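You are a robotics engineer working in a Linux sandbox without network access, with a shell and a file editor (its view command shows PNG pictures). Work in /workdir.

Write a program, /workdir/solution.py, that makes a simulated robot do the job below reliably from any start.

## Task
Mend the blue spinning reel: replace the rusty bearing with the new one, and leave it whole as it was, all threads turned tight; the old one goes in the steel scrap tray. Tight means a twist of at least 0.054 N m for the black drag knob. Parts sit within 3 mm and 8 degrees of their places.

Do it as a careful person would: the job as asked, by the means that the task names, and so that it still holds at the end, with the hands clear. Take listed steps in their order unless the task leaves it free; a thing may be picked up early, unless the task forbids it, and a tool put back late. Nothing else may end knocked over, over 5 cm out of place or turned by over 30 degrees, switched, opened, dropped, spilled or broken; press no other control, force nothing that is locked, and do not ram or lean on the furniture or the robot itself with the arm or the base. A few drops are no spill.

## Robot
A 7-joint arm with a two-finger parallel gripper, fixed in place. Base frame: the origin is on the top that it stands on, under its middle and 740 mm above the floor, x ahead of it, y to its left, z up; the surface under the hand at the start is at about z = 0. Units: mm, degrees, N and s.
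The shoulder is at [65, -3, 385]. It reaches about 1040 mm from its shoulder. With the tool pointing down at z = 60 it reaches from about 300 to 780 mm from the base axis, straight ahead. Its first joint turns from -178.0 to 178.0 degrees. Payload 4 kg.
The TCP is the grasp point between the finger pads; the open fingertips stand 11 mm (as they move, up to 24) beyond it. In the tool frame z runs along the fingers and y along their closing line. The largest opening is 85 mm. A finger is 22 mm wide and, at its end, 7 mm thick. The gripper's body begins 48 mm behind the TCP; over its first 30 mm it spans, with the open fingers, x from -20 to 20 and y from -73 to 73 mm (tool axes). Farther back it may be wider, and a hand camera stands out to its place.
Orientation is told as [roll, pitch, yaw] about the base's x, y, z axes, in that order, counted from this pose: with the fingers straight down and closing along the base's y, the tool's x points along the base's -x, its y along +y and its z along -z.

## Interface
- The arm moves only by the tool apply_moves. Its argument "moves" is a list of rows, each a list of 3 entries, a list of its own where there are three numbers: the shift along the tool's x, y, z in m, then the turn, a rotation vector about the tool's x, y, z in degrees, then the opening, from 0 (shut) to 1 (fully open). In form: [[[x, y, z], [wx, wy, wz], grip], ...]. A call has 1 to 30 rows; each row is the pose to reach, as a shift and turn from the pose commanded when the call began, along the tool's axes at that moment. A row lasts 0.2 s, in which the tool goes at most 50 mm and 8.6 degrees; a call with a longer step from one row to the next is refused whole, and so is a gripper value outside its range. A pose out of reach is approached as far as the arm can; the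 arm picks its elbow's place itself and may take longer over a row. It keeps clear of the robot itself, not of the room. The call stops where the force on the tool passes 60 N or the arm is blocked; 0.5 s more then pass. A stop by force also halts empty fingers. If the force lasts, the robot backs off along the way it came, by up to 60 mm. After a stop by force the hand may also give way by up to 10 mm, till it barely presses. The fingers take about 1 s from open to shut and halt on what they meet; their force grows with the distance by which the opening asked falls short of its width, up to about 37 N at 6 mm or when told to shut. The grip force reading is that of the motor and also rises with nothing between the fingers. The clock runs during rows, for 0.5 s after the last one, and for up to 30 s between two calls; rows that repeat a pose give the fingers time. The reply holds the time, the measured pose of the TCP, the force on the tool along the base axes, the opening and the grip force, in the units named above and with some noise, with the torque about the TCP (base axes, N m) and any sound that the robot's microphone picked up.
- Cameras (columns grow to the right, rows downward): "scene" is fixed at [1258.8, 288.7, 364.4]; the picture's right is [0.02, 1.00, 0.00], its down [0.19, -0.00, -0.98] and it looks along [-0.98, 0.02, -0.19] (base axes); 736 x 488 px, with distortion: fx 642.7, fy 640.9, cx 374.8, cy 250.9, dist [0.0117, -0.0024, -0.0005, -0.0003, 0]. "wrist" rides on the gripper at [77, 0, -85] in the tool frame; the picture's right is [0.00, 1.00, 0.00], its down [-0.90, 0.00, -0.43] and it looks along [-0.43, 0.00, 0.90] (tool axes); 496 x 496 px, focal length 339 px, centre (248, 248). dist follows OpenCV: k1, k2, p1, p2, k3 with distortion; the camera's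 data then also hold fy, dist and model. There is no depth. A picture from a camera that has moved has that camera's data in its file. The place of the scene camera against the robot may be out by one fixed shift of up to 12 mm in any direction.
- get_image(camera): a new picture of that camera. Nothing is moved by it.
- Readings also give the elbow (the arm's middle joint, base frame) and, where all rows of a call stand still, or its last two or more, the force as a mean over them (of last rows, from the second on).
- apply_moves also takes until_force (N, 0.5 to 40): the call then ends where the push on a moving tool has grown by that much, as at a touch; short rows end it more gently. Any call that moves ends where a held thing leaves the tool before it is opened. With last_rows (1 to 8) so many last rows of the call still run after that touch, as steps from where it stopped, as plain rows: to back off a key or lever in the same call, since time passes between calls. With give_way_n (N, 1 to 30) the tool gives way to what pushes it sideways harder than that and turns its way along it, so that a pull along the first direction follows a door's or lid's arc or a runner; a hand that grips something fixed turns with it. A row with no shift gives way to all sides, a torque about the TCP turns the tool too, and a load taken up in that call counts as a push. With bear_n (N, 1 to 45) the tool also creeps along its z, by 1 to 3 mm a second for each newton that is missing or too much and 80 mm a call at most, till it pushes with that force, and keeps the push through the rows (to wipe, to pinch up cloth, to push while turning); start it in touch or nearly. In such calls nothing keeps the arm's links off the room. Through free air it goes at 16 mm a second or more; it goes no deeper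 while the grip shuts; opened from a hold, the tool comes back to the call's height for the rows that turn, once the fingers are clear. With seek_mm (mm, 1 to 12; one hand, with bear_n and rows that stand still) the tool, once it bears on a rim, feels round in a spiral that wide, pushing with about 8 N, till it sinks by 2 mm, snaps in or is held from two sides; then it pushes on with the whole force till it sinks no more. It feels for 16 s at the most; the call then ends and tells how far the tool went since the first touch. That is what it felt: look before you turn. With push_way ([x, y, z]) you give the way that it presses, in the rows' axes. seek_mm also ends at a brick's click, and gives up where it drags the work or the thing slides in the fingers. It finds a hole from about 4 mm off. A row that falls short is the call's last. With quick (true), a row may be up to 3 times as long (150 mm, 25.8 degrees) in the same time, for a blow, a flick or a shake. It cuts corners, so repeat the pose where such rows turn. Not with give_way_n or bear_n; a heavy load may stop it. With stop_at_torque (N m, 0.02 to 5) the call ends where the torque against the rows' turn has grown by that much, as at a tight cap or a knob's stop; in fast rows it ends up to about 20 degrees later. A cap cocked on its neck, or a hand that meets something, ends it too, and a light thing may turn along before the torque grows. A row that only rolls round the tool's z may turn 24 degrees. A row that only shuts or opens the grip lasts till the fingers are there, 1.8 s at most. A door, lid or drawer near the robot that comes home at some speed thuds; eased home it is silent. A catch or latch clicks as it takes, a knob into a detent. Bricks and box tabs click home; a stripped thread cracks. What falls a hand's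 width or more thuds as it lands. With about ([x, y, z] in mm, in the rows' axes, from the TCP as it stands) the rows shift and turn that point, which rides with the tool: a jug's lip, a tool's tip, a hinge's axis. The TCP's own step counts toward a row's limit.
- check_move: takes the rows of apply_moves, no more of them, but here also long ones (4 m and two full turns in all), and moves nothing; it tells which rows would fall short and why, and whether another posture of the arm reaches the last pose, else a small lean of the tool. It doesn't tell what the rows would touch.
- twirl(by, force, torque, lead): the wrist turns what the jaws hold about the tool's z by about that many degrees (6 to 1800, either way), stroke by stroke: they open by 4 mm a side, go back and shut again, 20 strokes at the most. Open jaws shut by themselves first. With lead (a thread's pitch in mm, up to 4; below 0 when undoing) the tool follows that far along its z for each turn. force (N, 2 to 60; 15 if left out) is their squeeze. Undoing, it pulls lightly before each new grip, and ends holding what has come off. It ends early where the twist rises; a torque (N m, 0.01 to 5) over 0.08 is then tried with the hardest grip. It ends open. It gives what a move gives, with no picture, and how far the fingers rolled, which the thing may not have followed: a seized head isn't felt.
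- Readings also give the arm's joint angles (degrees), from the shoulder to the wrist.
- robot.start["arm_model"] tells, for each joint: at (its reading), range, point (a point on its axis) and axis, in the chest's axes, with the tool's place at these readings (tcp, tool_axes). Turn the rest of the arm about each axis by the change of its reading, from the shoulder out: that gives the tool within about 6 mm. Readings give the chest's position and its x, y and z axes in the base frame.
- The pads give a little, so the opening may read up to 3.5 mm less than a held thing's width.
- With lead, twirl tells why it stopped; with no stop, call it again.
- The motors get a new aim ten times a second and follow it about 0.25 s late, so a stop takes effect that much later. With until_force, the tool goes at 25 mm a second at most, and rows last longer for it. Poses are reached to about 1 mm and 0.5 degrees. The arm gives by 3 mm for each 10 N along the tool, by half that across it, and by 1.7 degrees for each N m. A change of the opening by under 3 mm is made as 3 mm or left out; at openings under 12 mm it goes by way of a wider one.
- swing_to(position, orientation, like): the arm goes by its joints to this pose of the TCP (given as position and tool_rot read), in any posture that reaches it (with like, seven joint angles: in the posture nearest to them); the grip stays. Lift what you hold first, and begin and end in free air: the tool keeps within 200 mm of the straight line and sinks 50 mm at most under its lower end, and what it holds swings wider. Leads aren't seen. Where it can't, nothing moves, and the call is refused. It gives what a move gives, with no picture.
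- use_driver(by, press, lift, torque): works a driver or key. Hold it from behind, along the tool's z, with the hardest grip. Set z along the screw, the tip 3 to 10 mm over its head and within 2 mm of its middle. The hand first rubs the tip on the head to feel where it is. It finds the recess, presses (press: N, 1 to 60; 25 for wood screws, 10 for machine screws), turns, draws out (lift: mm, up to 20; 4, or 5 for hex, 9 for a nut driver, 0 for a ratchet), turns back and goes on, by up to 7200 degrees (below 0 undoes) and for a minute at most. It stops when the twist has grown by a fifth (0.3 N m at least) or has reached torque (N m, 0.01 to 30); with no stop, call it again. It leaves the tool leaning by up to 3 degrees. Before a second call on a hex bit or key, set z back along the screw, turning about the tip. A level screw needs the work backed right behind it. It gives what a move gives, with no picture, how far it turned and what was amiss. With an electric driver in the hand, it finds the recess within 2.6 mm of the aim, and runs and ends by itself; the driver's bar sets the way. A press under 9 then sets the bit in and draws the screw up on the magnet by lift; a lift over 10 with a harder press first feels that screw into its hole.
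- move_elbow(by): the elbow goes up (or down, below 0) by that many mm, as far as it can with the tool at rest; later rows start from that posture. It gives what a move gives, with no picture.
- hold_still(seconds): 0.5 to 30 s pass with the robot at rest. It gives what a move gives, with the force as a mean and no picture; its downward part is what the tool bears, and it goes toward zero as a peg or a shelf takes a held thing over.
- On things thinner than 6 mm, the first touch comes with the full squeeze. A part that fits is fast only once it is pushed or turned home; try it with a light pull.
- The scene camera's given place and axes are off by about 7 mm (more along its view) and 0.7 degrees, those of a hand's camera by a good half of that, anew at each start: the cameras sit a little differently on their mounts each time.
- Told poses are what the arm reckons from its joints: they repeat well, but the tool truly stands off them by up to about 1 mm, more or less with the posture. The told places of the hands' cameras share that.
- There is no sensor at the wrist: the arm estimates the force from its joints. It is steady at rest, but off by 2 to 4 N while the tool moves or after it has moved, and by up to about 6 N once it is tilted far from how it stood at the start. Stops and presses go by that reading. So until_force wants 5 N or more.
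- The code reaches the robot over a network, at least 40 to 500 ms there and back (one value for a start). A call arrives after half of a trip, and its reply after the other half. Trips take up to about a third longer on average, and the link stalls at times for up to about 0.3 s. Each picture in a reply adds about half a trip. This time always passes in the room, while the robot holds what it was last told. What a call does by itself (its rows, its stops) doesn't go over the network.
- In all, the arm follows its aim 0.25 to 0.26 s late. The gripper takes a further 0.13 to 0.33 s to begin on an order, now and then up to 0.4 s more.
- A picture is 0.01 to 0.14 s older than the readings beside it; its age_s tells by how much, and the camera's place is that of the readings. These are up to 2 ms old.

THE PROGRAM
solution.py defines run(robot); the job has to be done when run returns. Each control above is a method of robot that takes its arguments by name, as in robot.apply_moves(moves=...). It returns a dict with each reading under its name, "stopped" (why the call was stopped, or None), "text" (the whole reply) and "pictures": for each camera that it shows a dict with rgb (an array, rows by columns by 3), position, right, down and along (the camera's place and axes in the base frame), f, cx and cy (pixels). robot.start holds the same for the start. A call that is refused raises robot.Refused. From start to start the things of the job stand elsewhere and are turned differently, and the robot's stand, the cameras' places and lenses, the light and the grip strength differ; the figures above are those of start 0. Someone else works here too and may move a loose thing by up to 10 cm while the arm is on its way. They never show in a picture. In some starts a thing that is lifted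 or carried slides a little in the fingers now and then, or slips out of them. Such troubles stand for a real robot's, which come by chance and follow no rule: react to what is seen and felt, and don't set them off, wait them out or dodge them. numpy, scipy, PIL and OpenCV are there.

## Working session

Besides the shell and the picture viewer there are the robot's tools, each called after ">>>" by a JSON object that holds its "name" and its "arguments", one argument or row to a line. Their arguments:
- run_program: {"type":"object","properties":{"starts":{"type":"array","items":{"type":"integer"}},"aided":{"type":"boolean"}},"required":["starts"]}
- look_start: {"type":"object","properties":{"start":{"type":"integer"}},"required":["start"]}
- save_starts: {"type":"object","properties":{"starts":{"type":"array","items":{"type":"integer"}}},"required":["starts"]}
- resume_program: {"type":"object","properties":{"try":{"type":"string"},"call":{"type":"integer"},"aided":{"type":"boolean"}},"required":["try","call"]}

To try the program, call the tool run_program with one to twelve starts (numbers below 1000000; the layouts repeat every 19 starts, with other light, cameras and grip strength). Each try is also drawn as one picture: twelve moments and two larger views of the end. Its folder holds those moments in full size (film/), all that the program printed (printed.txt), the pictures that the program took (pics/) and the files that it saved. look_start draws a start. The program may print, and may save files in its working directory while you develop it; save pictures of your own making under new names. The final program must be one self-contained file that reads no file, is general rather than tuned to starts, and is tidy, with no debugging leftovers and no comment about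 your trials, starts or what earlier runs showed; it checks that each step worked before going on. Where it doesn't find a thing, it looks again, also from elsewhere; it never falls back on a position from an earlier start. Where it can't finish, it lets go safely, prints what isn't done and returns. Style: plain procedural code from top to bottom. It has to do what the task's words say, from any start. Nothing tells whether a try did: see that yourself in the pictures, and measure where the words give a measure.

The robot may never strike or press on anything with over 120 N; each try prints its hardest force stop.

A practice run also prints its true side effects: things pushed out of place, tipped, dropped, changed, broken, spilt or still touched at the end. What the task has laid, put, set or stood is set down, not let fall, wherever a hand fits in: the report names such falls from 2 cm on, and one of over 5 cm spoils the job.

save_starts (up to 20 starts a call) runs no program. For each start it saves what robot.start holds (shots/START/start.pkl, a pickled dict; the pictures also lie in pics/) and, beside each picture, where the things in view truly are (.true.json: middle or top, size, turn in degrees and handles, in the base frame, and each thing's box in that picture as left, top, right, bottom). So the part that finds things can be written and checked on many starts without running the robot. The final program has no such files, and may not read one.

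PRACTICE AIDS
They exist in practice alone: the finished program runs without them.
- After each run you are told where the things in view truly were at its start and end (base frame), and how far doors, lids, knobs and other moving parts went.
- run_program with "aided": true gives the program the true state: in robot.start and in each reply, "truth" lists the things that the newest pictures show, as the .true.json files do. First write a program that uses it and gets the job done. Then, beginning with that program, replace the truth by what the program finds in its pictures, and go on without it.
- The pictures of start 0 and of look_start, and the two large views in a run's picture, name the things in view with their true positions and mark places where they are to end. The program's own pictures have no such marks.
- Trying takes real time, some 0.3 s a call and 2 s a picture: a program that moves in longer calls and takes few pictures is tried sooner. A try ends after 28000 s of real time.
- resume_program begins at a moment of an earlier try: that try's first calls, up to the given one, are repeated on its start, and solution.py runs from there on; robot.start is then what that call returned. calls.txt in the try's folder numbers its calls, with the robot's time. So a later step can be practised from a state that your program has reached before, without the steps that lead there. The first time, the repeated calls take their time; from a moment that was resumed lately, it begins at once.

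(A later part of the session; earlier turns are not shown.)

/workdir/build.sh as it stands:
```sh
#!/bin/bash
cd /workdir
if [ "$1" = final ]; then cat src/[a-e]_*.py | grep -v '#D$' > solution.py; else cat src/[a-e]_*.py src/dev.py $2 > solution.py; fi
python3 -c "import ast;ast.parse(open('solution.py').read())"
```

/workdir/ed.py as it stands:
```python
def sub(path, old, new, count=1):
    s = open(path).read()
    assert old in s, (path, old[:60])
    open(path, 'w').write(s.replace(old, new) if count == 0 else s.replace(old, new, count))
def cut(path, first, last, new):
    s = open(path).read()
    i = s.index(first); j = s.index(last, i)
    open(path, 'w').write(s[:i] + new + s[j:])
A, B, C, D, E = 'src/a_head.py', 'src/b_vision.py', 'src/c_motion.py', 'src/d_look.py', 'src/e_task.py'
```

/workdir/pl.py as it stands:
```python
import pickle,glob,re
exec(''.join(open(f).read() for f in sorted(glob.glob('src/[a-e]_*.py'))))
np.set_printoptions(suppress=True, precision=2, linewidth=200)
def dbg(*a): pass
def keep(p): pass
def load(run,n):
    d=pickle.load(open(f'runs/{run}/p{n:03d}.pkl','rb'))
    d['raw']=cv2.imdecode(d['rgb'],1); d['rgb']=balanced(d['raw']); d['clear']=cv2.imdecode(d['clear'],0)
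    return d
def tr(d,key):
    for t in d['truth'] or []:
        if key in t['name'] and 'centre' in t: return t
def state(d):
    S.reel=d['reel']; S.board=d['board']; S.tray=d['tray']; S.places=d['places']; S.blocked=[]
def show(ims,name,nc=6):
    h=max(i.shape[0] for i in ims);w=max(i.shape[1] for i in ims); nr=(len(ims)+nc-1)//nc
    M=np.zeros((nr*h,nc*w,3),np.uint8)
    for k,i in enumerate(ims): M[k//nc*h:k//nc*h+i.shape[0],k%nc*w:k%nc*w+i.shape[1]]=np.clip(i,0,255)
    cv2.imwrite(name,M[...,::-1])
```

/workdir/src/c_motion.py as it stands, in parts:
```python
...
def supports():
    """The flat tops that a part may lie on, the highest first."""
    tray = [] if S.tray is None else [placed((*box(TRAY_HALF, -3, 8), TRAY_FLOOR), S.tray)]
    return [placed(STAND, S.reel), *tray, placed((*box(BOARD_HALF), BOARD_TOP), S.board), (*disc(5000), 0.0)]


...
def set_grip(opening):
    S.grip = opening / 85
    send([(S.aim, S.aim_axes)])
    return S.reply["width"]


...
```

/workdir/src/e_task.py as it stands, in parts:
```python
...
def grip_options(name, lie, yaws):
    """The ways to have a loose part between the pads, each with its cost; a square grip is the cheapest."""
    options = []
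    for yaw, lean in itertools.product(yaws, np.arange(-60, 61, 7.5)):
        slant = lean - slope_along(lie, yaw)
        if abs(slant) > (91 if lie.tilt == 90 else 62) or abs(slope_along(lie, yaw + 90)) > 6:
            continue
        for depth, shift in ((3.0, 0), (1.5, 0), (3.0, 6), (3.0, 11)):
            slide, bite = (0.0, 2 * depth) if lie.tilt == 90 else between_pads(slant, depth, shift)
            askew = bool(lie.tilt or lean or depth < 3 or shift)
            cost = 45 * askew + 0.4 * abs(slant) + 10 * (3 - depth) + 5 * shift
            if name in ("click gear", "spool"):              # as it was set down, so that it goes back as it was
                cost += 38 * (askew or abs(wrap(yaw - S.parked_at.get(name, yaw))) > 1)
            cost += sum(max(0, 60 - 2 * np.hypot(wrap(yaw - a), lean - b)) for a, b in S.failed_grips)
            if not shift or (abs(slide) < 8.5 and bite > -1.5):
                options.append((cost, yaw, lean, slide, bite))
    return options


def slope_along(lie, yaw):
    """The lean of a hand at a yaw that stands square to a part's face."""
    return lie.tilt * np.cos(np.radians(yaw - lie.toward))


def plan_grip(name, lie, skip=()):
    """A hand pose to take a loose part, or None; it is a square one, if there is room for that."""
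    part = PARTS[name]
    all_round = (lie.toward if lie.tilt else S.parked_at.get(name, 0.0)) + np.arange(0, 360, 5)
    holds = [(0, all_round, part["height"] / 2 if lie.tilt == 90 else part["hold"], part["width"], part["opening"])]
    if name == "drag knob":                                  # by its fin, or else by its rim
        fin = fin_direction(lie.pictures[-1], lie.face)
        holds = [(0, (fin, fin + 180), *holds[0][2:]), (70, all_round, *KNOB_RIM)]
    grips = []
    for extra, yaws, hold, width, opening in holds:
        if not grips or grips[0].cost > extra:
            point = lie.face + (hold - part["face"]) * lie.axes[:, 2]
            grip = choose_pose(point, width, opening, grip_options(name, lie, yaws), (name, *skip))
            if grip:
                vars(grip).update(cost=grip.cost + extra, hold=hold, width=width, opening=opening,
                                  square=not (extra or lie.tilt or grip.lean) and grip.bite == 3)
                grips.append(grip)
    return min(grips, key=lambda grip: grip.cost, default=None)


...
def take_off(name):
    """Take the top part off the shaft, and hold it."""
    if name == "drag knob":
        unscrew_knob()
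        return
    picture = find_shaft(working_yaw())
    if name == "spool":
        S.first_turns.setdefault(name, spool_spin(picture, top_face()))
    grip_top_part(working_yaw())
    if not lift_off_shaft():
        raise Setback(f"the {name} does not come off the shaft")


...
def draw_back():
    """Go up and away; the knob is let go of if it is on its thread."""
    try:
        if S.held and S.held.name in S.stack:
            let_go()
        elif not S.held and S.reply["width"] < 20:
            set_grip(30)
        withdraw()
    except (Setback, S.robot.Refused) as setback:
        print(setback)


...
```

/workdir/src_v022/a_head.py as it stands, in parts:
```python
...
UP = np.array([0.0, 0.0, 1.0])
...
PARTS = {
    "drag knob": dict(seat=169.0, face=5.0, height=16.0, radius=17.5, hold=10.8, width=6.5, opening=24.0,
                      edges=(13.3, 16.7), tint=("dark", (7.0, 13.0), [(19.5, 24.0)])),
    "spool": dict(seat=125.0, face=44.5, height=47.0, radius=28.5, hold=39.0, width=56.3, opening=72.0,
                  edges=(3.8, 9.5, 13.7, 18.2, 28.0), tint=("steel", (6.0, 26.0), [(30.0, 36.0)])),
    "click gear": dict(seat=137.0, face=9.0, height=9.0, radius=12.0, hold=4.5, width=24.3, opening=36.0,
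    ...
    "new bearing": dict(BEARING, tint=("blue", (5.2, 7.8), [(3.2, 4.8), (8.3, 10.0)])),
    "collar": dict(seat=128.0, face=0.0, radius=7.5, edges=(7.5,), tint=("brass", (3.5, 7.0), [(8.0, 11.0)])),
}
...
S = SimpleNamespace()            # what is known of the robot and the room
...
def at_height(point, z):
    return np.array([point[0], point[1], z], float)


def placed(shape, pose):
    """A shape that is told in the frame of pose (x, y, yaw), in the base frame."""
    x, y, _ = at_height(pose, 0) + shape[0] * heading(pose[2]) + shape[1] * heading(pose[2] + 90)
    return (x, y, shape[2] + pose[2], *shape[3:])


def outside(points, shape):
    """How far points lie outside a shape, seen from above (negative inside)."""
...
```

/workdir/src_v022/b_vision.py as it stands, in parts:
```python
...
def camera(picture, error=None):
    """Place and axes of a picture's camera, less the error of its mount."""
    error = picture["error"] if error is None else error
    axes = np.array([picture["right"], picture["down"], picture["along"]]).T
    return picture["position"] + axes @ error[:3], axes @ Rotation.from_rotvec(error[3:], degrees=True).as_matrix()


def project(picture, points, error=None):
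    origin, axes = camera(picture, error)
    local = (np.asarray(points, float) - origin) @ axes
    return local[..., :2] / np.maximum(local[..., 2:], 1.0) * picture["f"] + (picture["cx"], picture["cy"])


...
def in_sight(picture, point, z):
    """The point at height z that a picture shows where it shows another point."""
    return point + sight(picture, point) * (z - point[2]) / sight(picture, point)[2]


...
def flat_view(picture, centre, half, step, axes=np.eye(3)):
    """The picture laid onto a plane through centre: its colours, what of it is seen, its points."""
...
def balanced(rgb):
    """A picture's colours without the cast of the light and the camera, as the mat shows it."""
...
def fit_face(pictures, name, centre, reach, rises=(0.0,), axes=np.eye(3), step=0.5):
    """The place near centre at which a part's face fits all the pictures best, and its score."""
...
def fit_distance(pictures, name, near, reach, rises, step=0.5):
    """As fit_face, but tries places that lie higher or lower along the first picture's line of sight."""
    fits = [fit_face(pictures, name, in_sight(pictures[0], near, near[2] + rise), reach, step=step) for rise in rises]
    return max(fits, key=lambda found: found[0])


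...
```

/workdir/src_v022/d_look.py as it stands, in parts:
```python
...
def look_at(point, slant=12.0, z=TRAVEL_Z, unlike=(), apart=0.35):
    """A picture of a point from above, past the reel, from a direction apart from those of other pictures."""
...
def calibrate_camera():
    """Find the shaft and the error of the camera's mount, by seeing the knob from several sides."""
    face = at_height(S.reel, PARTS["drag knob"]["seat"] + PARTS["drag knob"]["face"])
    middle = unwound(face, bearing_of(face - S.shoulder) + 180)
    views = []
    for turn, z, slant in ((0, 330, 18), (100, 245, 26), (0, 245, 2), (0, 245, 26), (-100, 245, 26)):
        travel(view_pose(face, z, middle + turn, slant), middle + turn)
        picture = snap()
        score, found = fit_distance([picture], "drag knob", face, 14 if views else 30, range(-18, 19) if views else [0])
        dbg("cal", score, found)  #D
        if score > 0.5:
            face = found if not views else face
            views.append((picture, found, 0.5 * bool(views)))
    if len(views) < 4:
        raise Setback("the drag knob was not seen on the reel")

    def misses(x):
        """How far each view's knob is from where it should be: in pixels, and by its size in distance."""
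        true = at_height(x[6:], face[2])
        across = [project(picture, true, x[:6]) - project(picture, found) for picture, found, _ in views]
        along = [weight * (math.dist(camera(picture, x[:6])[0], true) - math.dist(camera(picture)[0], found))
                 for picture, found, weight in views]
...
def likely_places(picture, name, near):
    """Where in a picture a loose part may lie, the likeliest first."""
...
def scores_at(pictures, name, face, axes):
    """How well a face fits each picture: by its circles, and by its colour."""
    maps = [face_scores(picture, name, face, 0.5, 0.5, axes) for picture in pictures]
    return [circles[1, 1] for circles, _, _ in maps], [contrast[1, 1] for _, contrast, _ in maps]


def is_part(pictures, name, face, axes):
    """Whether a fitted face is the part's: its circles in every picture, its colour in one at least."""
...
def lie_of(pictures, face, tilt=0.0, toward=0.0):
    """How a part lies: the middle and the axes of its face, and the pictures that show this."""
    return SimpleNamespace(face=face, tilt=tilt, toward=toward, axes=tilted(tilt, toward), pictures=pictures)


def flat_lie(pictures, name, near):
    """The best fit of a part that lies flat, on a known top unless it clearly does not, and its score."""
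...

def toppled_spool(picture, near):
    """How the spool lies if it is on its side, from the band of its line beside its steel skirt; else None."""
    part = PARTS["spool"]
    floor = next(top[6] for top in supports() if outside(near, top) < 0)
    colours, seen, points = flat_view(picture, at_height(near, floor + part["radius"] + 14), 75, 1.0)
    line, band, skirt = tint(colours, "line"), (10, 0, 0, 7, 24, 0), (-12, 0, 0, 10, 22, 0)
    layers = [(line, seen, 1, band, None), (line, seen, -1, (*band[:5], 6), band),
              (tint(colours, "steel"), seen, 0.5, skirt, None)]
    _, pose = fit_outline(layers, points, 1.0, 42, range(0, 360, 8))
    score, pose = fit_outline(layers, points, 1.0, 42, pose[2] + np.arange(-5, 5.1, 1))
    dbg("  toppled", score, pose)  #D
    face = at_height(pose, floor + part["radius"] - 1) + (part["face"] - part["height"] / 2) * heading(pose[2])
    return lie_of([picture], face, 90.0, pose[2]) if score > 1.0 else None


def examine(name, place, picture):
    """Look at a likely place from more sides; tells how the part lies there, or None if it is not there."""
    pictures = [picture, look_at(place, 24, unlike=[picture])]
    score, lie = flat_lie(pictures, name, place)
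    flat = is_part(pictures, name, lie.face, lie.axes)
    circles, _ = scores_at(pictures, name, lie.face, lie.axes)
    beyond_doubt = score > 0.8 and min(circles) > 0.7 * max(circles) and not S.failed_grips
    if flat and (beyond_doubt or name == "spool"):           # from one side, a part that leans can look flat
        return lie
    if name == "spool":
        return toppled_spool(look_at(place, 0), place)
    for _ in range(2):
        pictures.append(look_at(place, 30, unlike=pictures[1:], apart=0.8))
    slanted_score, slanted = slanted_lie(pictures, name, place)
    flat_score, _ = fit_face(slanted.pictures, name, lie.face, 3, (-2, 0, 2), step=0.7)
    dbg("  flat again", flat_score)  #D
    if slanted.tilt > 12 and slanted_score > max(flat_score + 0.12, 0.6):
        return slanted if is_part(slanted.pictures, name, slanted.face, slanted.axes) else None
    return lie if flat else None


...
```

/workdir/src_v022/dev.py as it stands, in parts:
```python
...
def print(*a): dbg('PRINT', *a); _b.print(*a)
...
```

View /workdir/m1.png

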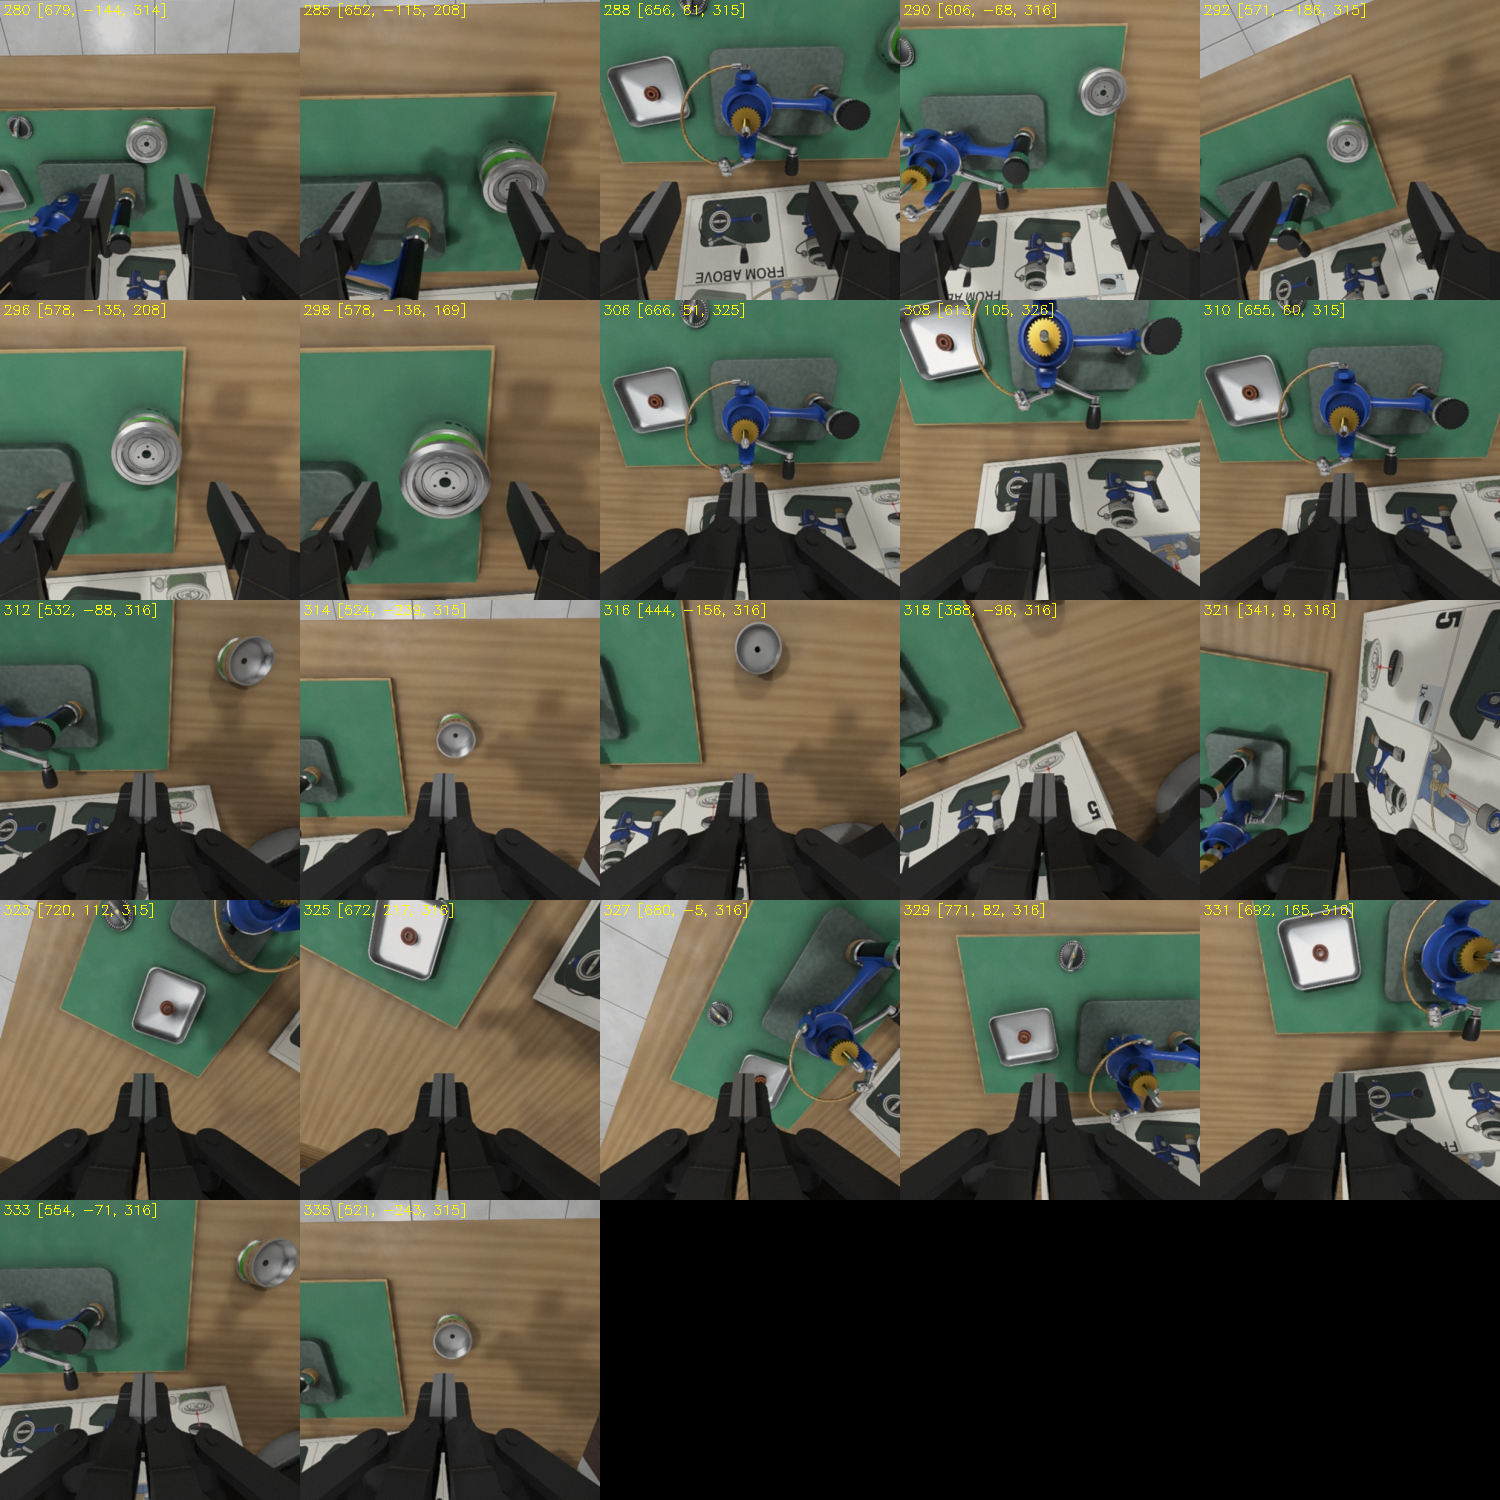

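View /workdir/m2.png

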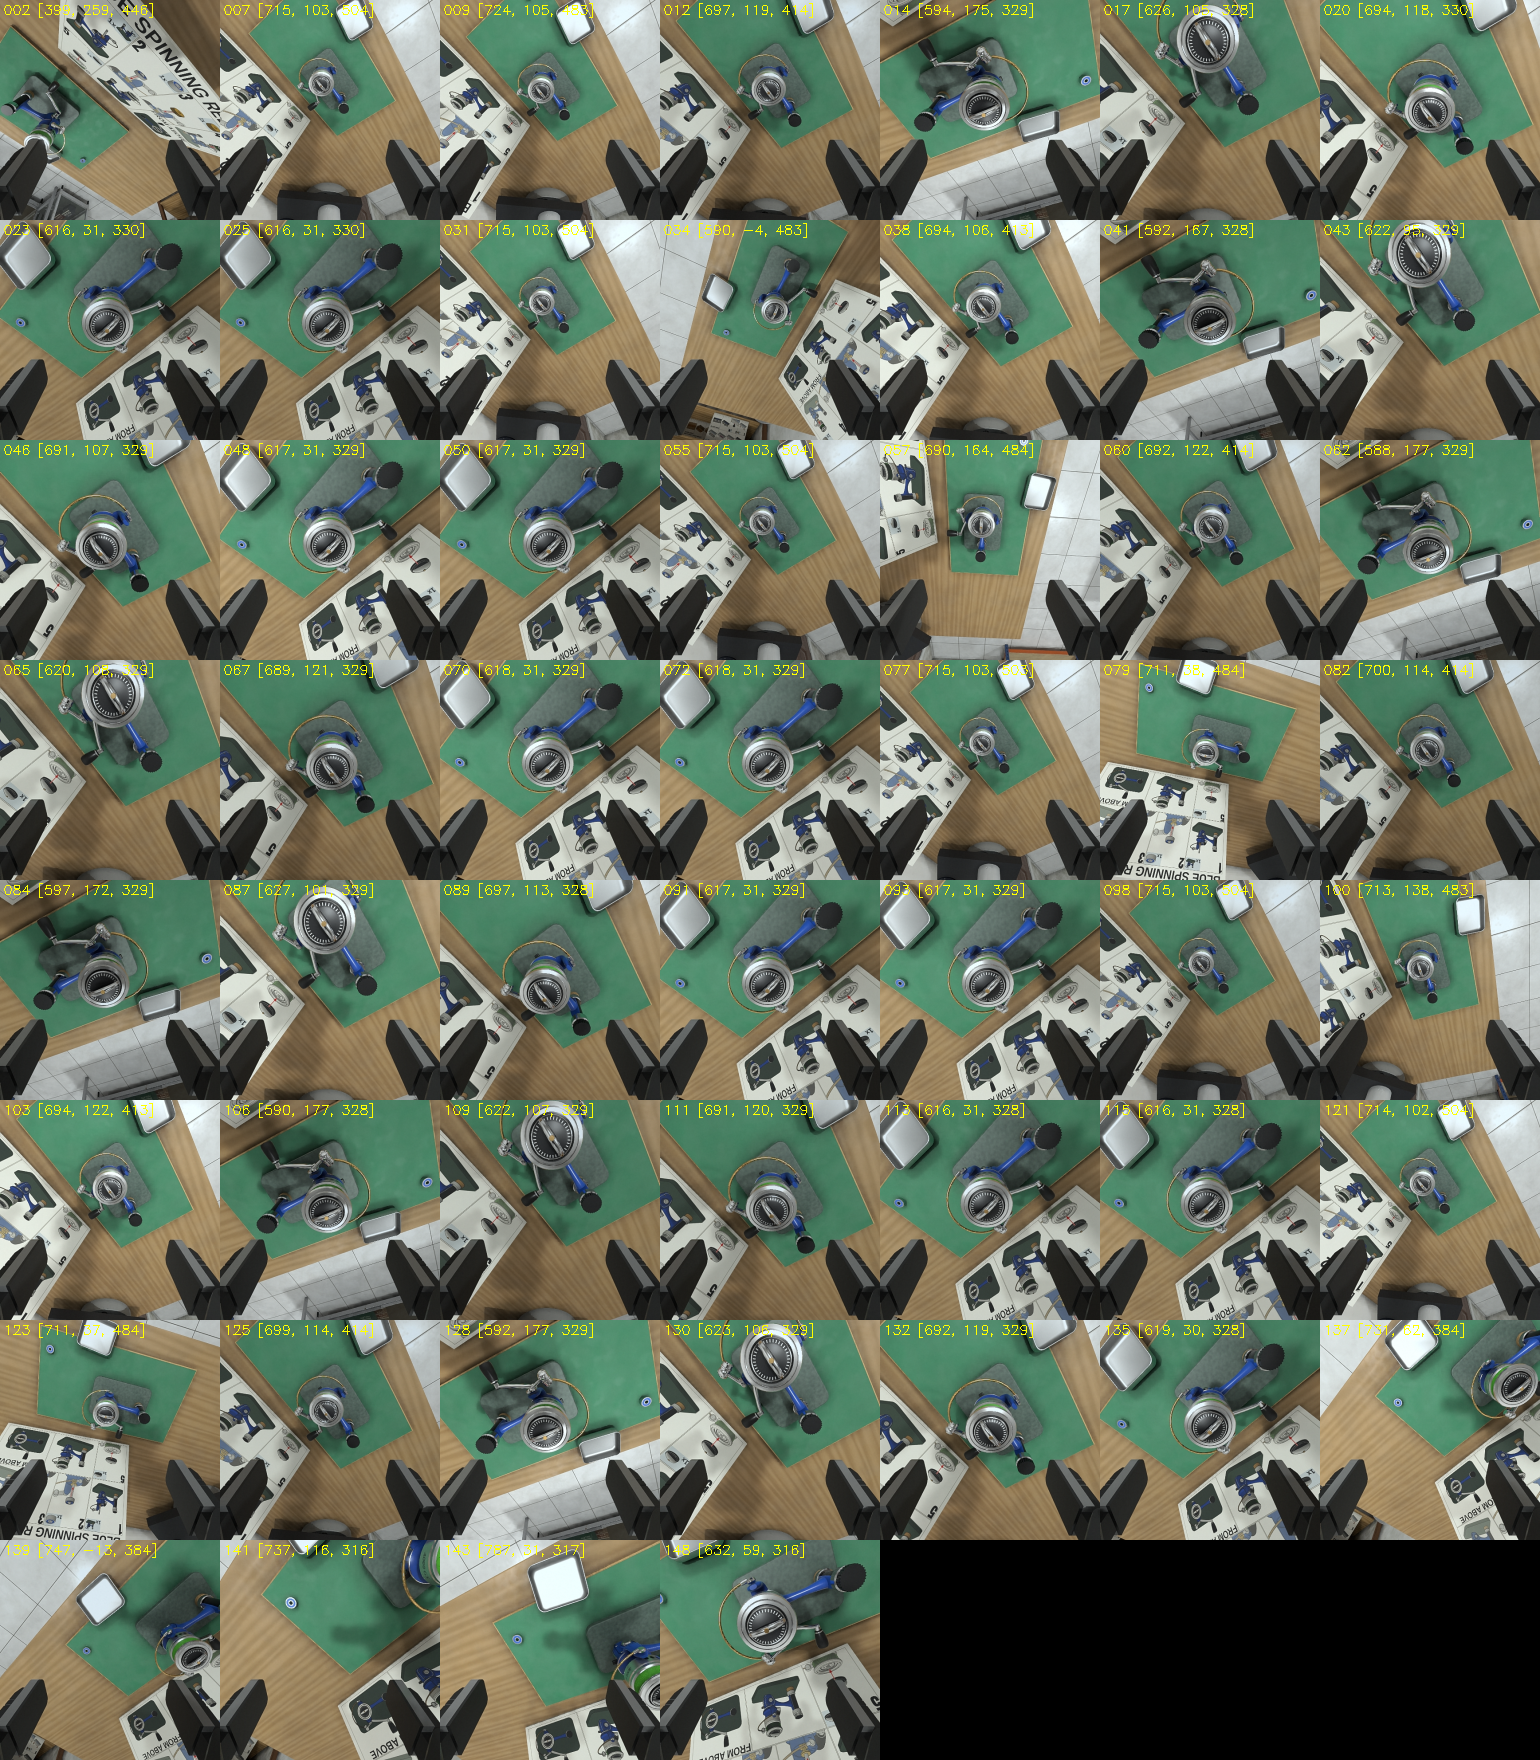

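```bash
cd /workdir && cat >> pl.py <<'EOF'
import json
def loadp(run,n):
    f=f'runs/{run}/pics/{n:03d}_wrist'; j=json.load(open(f+'.json'))
    raw=cv2.imread(f+'.png')[...,::-1].copy(); d={k:np.array(v,float) if isinstance(v,list) else v for k,v in j.items()}
    clear=np.ones(raw.shape[:2],np.uint8); clear[440:]=0
    return dict(d,raw=raw,rgb=balanced(raw),clear=clear,error=np.zeros(6))
EOF
cat > t26.py <<'EOF'
from pl import *
run='026_start98'; ims=[]
for group in [(12,14,17,20,23),(38,41,43,46,48),(60,62,65,67,70),(125,128,130,132,135)]:
    face=np.array([619,103,174.])
    for i,n in enumerate(group):
        p=loadp(run,n)
        sc,f=fit_distance([p],'drag knob',face,14 if i else 30,range(-18,19) if i else [0])
        c,k=scores_at([p],'drag knob',f,np.eye(3))
        print(n,'%.2f'%sc,f,np.array(c),np.array(k)); ims.append(flat_view(p,f,32,0.25)[0])
show(ims,'m.png',5)
EOF
python3 t26.py
```

```text
12 0.49 [619.53 105.92 174.  ] [0.21] [0.55]
14 0.87 [612.75 107.72 186.  ] [0.69] [0.39]
17 0.96 [623.49 106.06 185.  ] [0.72] [0.5]
20 1.00 [622.55 106.14 185.  ] [0.69] [0.62]
23 0.96 [620.06  96.3  186.  ] [0.71] [0.57]
38 0.46 [619.61 105.77 174.  ] [0.2] [0.51]
41 0.89 [613.06 107.9  186.  ] [0.7] [0.38]
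43 0.97 [623.42 105.85 186.  ] [0.73] [0.49]
46 0.98 [623.57 106.11 186.  ] [0.69] [0.63]
48 0.95 [620.07  95.52 187.  ] [0.68] [0.55]
60 0.49 [619.56 105.49 174.  ] [0.21] [0.55]
62 0.80 [612.57 108.03 187.  ] [0.64] [0.33]
65 0.95 [623.23 106.11 186.  ] [0.72] [0.51]
67 1.00 [623.35 106.31 186.  ] [0.7] [0.63]
70 0.96 [620.12  96.13 186.  ] [0.72] [0.55]
125 0.52 [619.02 105.75 174.  ] [0.23] [0.57]
128 0.84 [612.82 107.65 186.  ] [0.67] [0.35]
130 0.96 [623.39 105.58 185.  ] [0.72] [0.5]
132 1.01 [622.67 106.28 185.  ] [0.7] [0.61]
135 0.96 [620.25  96.14 186.  ] [0.71] [0.57]
```

View /workdir/m.png

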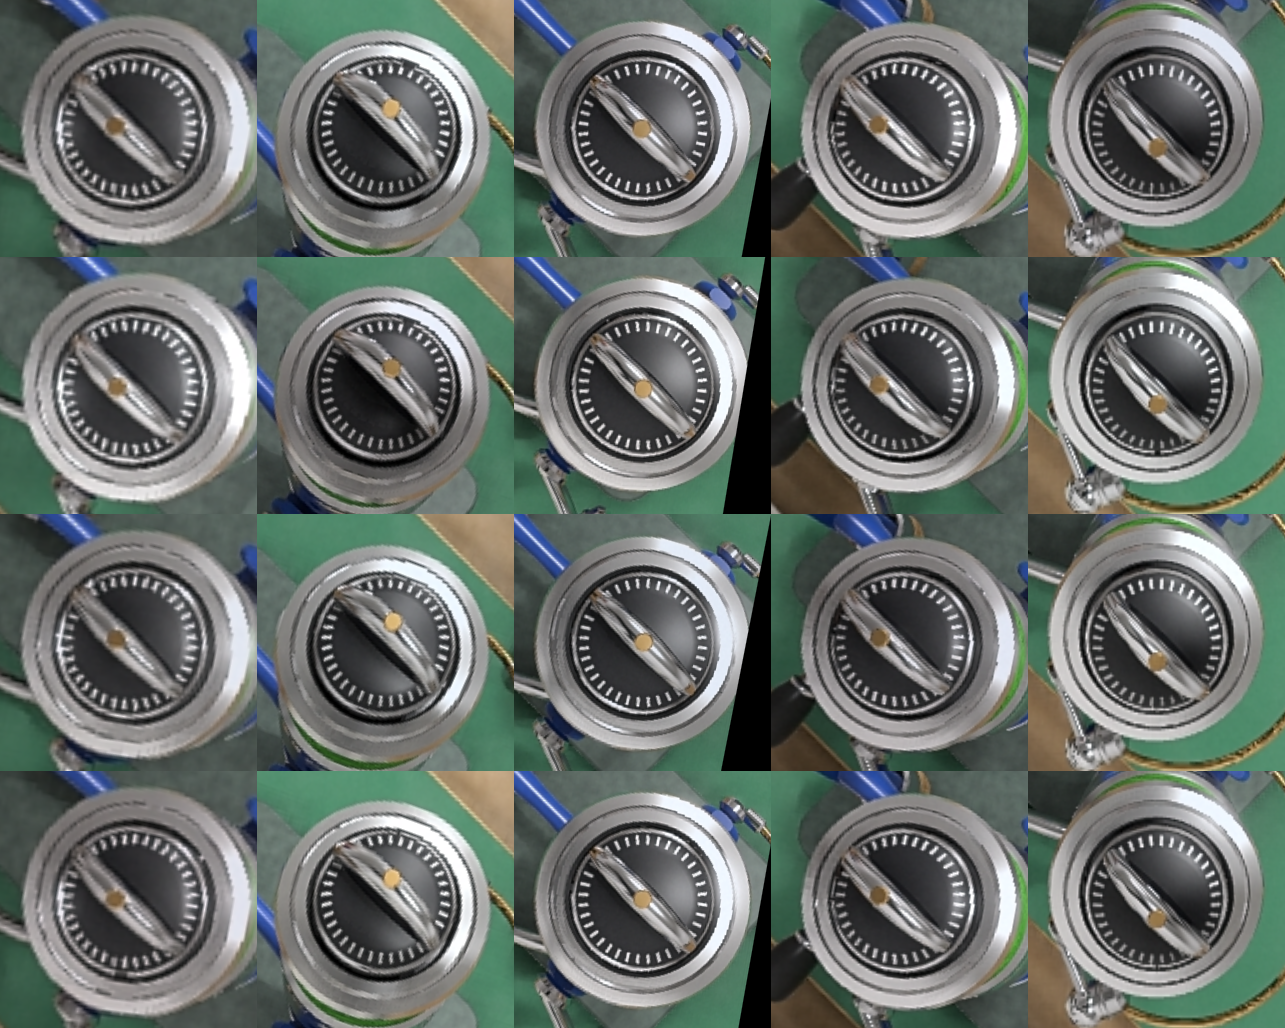

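```bash
cd /workdir && grep -h "^calibrated" runs/0{15,16,19,20,21,22}_start*/log.txt | python3 -c "
import sys,re,numpy as np
X=np.array([[float(x) for x in re.search(r'\[([^\]]*)\]',l).group(1).split()] for l in sys.stdin])
np.set_printoptions(precision=2,suppress=True,linewidth=200)
print(len(X),X[:,:6].mean(0),X[:,:6].std(0),np.abs(X[:,:6]).max(0)); print(np.sort(X[:,2]))"
grep -h "^cal " runs/0{20,21,22}_start*/log.txt | awk '{print $2}' | sort -n | head -20 | tr '\n' ' '; grep -c "not seen on the reel\|disagree" runs/0{20,21,22}_start*/printed.txt | grep -v ":0"; grep -h "^board" runs/0{20,21,22}_start*/log.txt | awk '{print $2}' | sort -n | head -5 | tr '\n' ' ';  grep -h "^board" runs/0{20,21,22}_start*/log.txt | sed 's/.*reel //' | awk '{print $1}' | sort -n | head -5 | tr '\n' ' '
```

```text
72 [-0.16  0.1  -0.22 -0.01  0.03 -0.02] [2.43 2.22 3.84 0.09 0.09 0.08] [4.57 6.01 9.61 0.25 0.27 0.26]
[-9.61 -9.5  -9.18 -7.04 -6.71 -5.58 -5.37 -5.26 -4.68 -4.62 -3.94 -3.93 -3.93 -3.87 -3.3  -3.29 -3.11 -3.07 -2.97 -2.47 -2.34 -2.06 -1.66 -1.18 -1.04 -1.02 -0.81 -0.79 -0.73 -0.62 -0.46 -0.41  0.14
  0.22  0.23  0.25  0.28  0.28  0.42  0.5   0.51  0.59  0.64  0.75  0.9   1.08  1.1   1.18  1.34  1.42  1.46  1.83  2.14  2.31  2.36  2.5   2.79  2.81  2.83  3.03  3.23  3.4   3.46  3.69  3.98  4.49
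  4.51  6.16  6.43  6.6   8.18  8.4 ]
0.61 0.62 0.66 0.68 0.68 0.68 0.69 0.70 0.70 0.71 0.71 0.71 0.72 0.72 0.72 0.73 0.73 0.74 0.74 0.75 runs/020_start35/printed.txt:7
0.70 0.70 0.73 0.75 0.78 1.24 1.28 1.29 1.29 1.30 
```

```bash
cd /workdir && cat > fix.py <<'EOF'
from ed import *
cut(D, '''        score, found = fit_distance([picture], "drag knob", face, 14 if views''', '''    if len(views) < 4:''', '''        score, found = fit_distance([picture], "drag knob", face, 14 if views else 30, range(-20, 21))
        dbg("cal", score, found)  #D
        if score > 0.5:
            face = face if views else in_sight(picture, found, face[2])
            views.append((picture, found, 0.5 * (z < 300)))
''')
sub(E, 'elif not S.held and S.reply["width"] < 20:\n            set_grip(30)', 'elif not S.held and S.grip == 0:\n            set_grip(max(30, S.reply["width"]))')
EOF
python3 fix.py; cat > t27.py <<'EOF'
from pl import *
run='026_start97'; ims=[]
def calib(run,ns,face):
    views=[]
    for i,n in enumerate(ns):
        p=loadp(run,n); sc,found=fit_distance([p],'drag knob',face,14 if views else 30,range(-20,21)); print('cal',n,sc,found)
        face=face if views else in_sight(p,found,face[2]); views.append((p,found,0.5*bool(i)))
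    def misses(x):
        true = at_height(x[6:], face[2])
        across = [project(picture, true, x[:6]) - project(picture, found) for picture, found, _ in views]
        along = [weight * (math.dist(camera(picture, x[:6])[0], true) - math.dist(camera(picture)[0], found)) for picture, found, weight in views]
        return np.concatenate([*across, along, x[:3] / 4, x[3:6] / 0.3])
    fit=least_squares(misses, np.r_[np.zeros(6), face[:2]], loss="soft_l1"); print(fit.x,fit.fun); return fit.x[:6]
if __name__=='__main__':
    calib('026_start98',(12,14,17,20,23),np.array([619,103,174.]))
    err=calib(run,(12,14,17,19,23),np.array([619,103,174.]))
    for n in (312,314,316,333,335):
        p=dict(loadp(run,n),error=err)
        for z in (47,):
            ims.append(flat_view(p,np.array([435,-165,z],float),36,0.25)[0])
        sc,f=fit_distance([p],'spool',np.array([435,-165,44.5]),5,range(-20,29,2),0.7); print(n,sc,f,scores_at([p],'spool',f,np.eye(3)))
    for n in (312,314,316,333,335):
        p=dict(loadp(run,n),error=err); ims.append(flat_view(p,np.array([435,-165,26],float),36,0.25)[0])
    show(ims,'m.png',5)
EOF
python3 t27.py
```

```text
cal 12 0.9028911886044597 [624.86 106.82 190.  ]
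cal 14 0.8771828256223051 [612.78 107.75 186.  ]
cal 17 0.9463902197286849 [623.45 105.98 186.  ]
cal 20 1.0028802371392627 [623.09 106.25 186.  ]
cal 23 0.988003380793425 [620.01  96.3  186.  ]
[  2.18   0.46  13.58  -0.05   0.12  -0.08 617.51 102.57] [ 0.2   0.28  0.14  0.03 -0.4   0.19  0.24 -0.36  0.01 -0.1   0.    0.02 -0.02 -0.05 -0.03  0.55  0.12  3.4  -0.17  0.4  -0.28]
cal 12 0.8875888288729221 [622.1  107.09 185.  ]
cal 14 0.7426483921839072 [612.92 104.2  181.  ]
cal 17 0.952070693872521 [621.32 106.   181.  ]
cal 19 0.9092236129714876 [621.68 106.49 182.  ]
cal 23 0.9055055868148769 [622.21  97.74 181.  ]
[  3.44   0.72   8.03   0.05   0.18  -0.07 618.06 101.7 ] [ 0.47 -0.38 -0.09  0.23 -0.42  0.01  0.13 -0.09  0.22  0.13  0.    0.03  0.03  0.55  0.01  0.86  0.18  2.01  0.17  0.61 -0.24]
312 0.6785257198374011 [ 425.94 -171.26   24.5 ] ([np.float32(0.20247626)], [np.float64(0.9667118109209731)])
314 0.7394101703558693 [ 433.53 -164.15   40.5 ] ([np.float32(0.26502252)], [np.float64(0.9670129700420071)])
316 0.8510636687278748 [ 434.23 -165.25   36.5 ] ([np.float32(0.36907503)], [np.float64(1.0)])
333 0.691400495247268 [ 424.95 -171.94   24.5 ] ([np.float32(0.2166204)], [np.float64(0.983774167469484)])
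335 0.7482953049620038 [ 432.81 -163.55   38.5 ] ([np.float32(0.27599803)], [np.float64(0.9706821981719964)])
```

View /workdir/m.png

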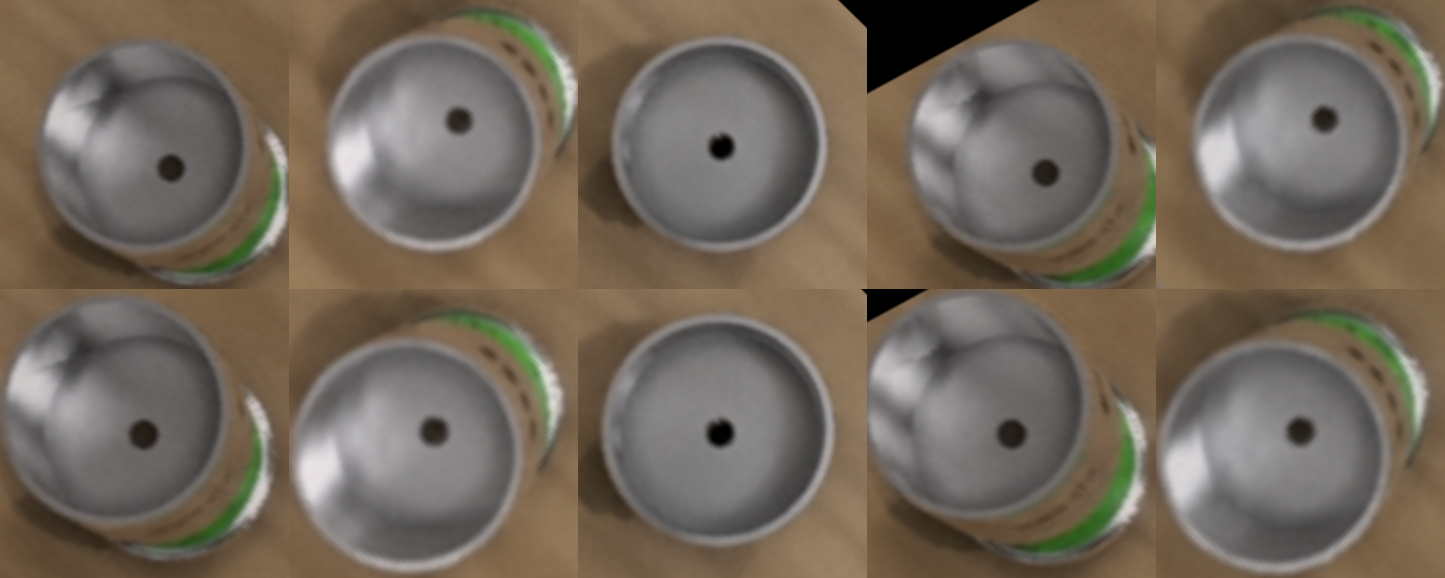

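```bash
cd /workdir && grep -h "is_part spool" runs/0{19,20,21,22,23,24,25}_start*/log.txt | python3 -c "
import sys,re,numpy as np
R=[]
for l in sys.stdin:
    g=[np.array(x.split(),float) for x in re.findall(r'\[([^\]]*)\]',l)]
    if g[0][2]<100: R.append((g[2].mean(),g[2].min(),g[3].max(),g[0][2],len(g[2])))
R=np.array(sorted(R)); np.set_printoptions(precision=2,suppress=True); print(len(R)); print(R[:30])"; grep -l toppled runs/*/log.txt
```

```text
176
[[ 0.01 -0.    0.52 58.5   2.  ]
 [ 0.04  0.02  0.46 58.5   2.  ]
 [ 0.1   0.01  0.59 58.5   2.  ]
 [ 0.11  0.01  0.7  58.5   2.  ]
 [ 0.45  0.32  0.92 58.5   2.  ]
 [ 0.47  0.4   0.88 58.5   2.  ]
 [ 0.48  0.38  0.94 58.5   2.  ]
 [ 0.48  0.48  0.93 58.5   2.  ]
 [ 0.49  0.47  0.84 58.5   2.  ]
 [ 0.49  0.48  0.93 58.5   2.  ]
 [ 0.49  0.48  0.94 58.5   2.  ]
 [ 0.51  0.39  1.   58.5   2.  ]
 [ 0.51  0.44  0.86 58.5   2.  ]
 [ 0.51  0.49  0.81 58.5   2.  ]
 [ 0.51  0.5   0.84 58.5   2.  ]
 [ 0.51  0.5   0.9  58.5   2.  ]
 [ 0.51  0.5   0.93 58.5   2.  ]
 [ 0.51  0.47  0.8  58.5   2.  ]
 [ 0.51  0.49  0.8  58.5   2.  ]
 [ 0.51  0.5   0.91 58.5   2.  ]
 [ 0.51  0.51  0.78 58.5   2.  ]
 [ 0.52  0.46  0.89 58.5   2.  ]
 [ 0.52  0.48  0.82 58.5   2.  ]
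 [ 0.52  0.49  0.79 58.5   2.  ]
 [ 0.52  0.49  0.9  58.5   2.  ]
 [ 0.52  0.5   0.94 58.5   2.  ]
 [ 0.52  0.51  0.93 58.5   2.  ]
 [ 0.52  0.43  0.92 58.5   2.  ]
 [ 0.52  0.51  0.86 58.5   2.  ]
 [ 0.52  0.47  0.84 58.5   2.  ]]
runs/017_start17/log.txt
runs/018_start17/log.txt
runs/025_start66/log.txt
```

```bash
cd /workdir && cat > fix.py <<'EOF'
from ed import *
sub(A, '''    "collar": dict(''', '''    "skirt": dict(edges=(25.1, 26.7), tint=("steel", (6.0, 24.0), [(28.5, 34.0)])),
    "collar": dict(''')
cut(D, 'def toppled_spool(', '    colours, seen, points = flat_view(picture, at_height(near, floor', '''def floor_under(point):
    return next(top[6] for top in supports() if outside(point, top) < 0)


def upturned_spool(pictures, near):
    """How the spool lies if it stands on its head, from the rim of its skirt; else None."""
    part = PARTS["spool"]
    _, rim = fit_face(pictures, "skirt", in_sight(pictures[0], near, floor_under(near) + part["height"]), 12)
    circles, contrast = scores_at(pictures, "skirt", rim, np.eye(3))
    dbg("  upturned", rim, np.array(circles), np.array(contrast))  #D
    return lie_of(pictures, rim - part["face"] * UP, 180.0) if min(circles) > 0.4 and min(contrast) > 0.3 else None


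def toppled_spool(picture, near):
    """How the spool lies if it is on its side, from the band of its line beside its steel skirt; else None."""
    part, floor = PARTS["spool"], floor_under(near)
''')
cut(D, '''    beyond_doubt = score > 0.8''', '''    for _ in range(2):
        pictures.append(look_at(place, 30''', '''    if name == "spool":
        upturned = np.mean(circles) < 0.4 and upturned_spool(pictures, place)
        return upturned or (lie if flat else toppled_spool(look_at(place, 0), place))
    if flat and score > 0.8 and min(circles) > 0.7 * max(circles) and not S.failed_grips:
        return lie                                           # with less, a part that leans could look flat
''')
sub(E, '''        if abs(slant) > (91 if lie.tilt == 90 else 62) or abs(slope_along(lie, yaw + 90)) > 6:
            continue''', '''        if abs(slant) > (91 if fallen else 62) or (lie.tilt < 180 and abs(slope_along(lie, yaw + 90)) > 6):
            continue''')
sub(E, '''    options = []
    for yaw, lean in itertools.product(yaws, np.arange(-60''', '''    options, fallen = [], lie.tilt >= 90
    for yaw, lean in itertools.product(yaws, np.arange(-60''')
sub(E, '(0.0, 2 * depth) if lie.tilt == 90 else', '(0.0, 2 * depth) if fallen else')
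sub(E, '''    """The lean of a hand at a yaw that stands square to a part's face."""
    return lie.tilt * np.cos(np.radians(yaw - lie.toward))''', '''    """The lean of a hand at a yaw that stands square to a part's face; an upturned part is only turned half way."""
    return 90.0 if lie.tilt == 180 else lie.tilt * np.cos(np.radians(yaw - lie.toward))''')
sub(E, 'part["height"] / 2 if lie.tilt == 90 else', 'part["height"] / 2 if lie.tilt >= 90 else')
EOF
python3 fix.py; cat > t28.py <<'EOF'
from t27 import *
import pl
pl.dbg=print
run='026_start97'
S.reel=np.array([618,102,45.]); S.board=np.array(placed((-10,-15,0),S.reel)); S.tray=np.array([713,190,55.]); S.places={}; S.blocked=[]
err=np.array([3.44,0.72,8.03,0.05,0.18,-0.07])
for ns in [(312,314),(333,335),(316,314)]:
    ps=[dict(loadp(run,n),error=err) for n in ns]
    pl_=likely_places(ps[0],'spool',np.array([497,-80,14.]))
    sc,lie=flat_lie(ps,'spool',pl_[0]); print(is_part(ps,'spool',lie.face,lie.axes))
    l=upturned_spool(ps,pl_[0]); print(l and l.face)
ps=[dict(loadp(run,n),error=err) for n in (290,292)]; pl_=likely_places(ps[0],'spool',np.array([520,-80,14.])); print('upright'); upturned_spool(ps,pl_[0])
ps=[dict(loadp(run,n),error=err) for n in (323,329)]; print('tray'); upturned_spool(ps,np.array([713,190,58.]))
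EOF
python3 t28.py; grep -B8 toppled runs/018_start17/log.txt | grep -v "^   \." | cut -c1-200 | head -40
```

```text
  likely spool 0.6294139326563919 [ 444.66 -156.58   58.5 ]
  flat spool 0.6919068246173761 [ 434.46 -164.96   42.5 ]
  is_part spool [ 435.42 -164.88   44.5 ] [0. 0. 1.] [0.19 0.25] [0.91 0.96]
False
  upturned [ 434.65 -164.93   47.  ] [0.58 0.66] [0.96 0.98]
[ 434.65 -164.93    2.5 ]
  likely spool 0.6203089557697619 [ 442.11 -160.92   58.5 ]
  flat spool 0.6883907275818184 [ 434.28 -164.95   42.5 ]
  is_part spool [ 435.12 -165.15   44.5 ] [0. 0. 1.] [0.15 0.27] [0.96 0.96]
False
  upturned [ 434.72 -165.17   47.  ] [0.55 0.67] [0.98 0.98]
[ 434.72 -165.17    2.5 ]
  likely spool 0.8138576325494347 [ 435.2  -163.97   58.5 ]
  likely spool 0.4613454902922723 [517.09  27.89  58.5 ]
  flat spool 0.777376347938617 [ 434.36 -164.91   42.5 ]
  is_part spool [ 434.69 -165.04   44.5 ] [0. 0. 1.] [0.3  0.25] [1.   0.96]
False
  upturned [ 434.22 -165.23   47.  ] [0.72 0.65] [1.   0.99]
[ 434.22 -165.23    2.5 ]
  likely spool 1.0053984740690238 [525.58 -80.18  58.5 ]
  likely spool 0.46685606346248104 [649.04  74.91  58.5 ]
upright
  upturned [527.79 -80.7   61.  ] [0.47 0.45] [0.92 0.76]
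tray
  upturned [715.19 198.32  65.  ] [0.28 0.1 ] [0.28 0.42]
PIC 2 new [477, 244, 133] t0 y21 | gear [477, 244, 141] t0 y44 | spool [628, 262, 41] t89 y-43 | knob [534, 138, 22] t0 y60 | rusty [569, 364, 22] t0 y44 | reel [439, 234, 94] t0 y45 | tray [569, 364,
  likely spool 0.61 [618.17 252.14  58.5 ]
PIC 3 new [477, 244, 133] t0 y21 | gear [477, 244, 141] t0 y44 | spool [628, 262, 41] t89 y-43 | knob [534, 138, 22] t0 y60 | rusty [569, 364, 22] t0 y44 | tray [569, 364, 24] t0 y45 | reel [439, 234,
  flat spool 0.23 [626.82 260.78  58.5 ]
  is_part spool [626.82 260.78  58.5 ] [0. 0. 1.] [ 0.07 -0.01] [0.55 0.28]
PIC 4 new [477, 244, 133] t0 y21 | gear [477, 244, 141] t0 y44 | spool [628, 262, 41] t89 y-43 | knob [534, 138, 22] t0 y60 | rusty [569, 364, 22] t0 y44 | reel [439, 234, 94] t0 y45 | tray [569, 364,
  toppled 1.40 [628.43 262.36 224.  ]
```

```bash
cd /workdir && python3 - <<'EOF'
import pickle,numpy as np
from pl import *
reel=np.array([618.06,101.7,45.])
pickle.dump(dict(reel=reel,board=np.array(placed((-10,-15,0),reel)),tray=np.array([713,190,55.]),error=np.array([3.44,0.72,8.03,0.05,0.18,-0.07]),places={'drag knob':np.array([742,66,14.]),'rusty bearing':np.array([713,192,18.])}),open('runs/026_start97/p001.pkl','wb'))
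EOF
python3 mkres.py 026_start97 1 7 'S.last_seen["spool"] = np.array([525., -80, 14])' && ./build.sh dev res.py; sed -n 258,268p runs/026_start97/calls.txt
```

```text
258 403.4 s apply_moves
259 403.6 s get_image
260 405.2 s apply_moves
261 407.0 s apply_moves
262 408.5 s apply_moves
263 410.4 s apply_moves
264 411.3 s apply_moves
265 413.1 s apply_moves
266 413.3 s get_image
267 414.6 s apply_moves
268 414.9 s get_image
```

>>> {"name": "resume_program", "arguments": {
  "try": "026_start97",
  "call": 265,
  "aided": true
}}

```text
start 97: the program ran to its end; ended at 726 s after 172 calls; force stops 0; side effects: none; picture: runs/027_start97/film.png
truly, at the start (base frame, mm): new bearing middle [658.0, 9.0, 18.0], turned -121.0 degrees; spool with green line middle [619.0, 103.0, 148.0], turned 45.0 degrees; black drag knob middle [619.0, 103.0, 177.0], turned 45.0 degrees; scrap top [713.0, 190.0, 18.0], turned 55.0 degrees; spinning reel leaflet middle [361.0, 213.0, 133.0], turned 50.0 degrees
truly, at the end (base frame, mm): spool with green line middle [620.0, 103.0, 148.0], turned -75.0 degrees; black drag knob middle [619.0, 103.0, 177.0], turned 46.0 degrees; rusty bearing middle [714.0, 192.0, 22.0], turned 90.0 degrees; scrap top [713.0, 190.0, 18.0], turned 55.0 degrees; blue spinning reel middle [581.0, 93.0, 94.0], turned 45.0 degrees; reel service board middle [623.0, 85.0, 7.0], turned 45.0 degrees; spinning reel leaflet middle [361.0, 213.0, 133.0], turned 50.0 degrees; steel scrap tray middle [713.0, 190.0, 24.0], turned 55.0 degrees
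The drag knob is tight: 0.38 N m.
The reel is mended.
```

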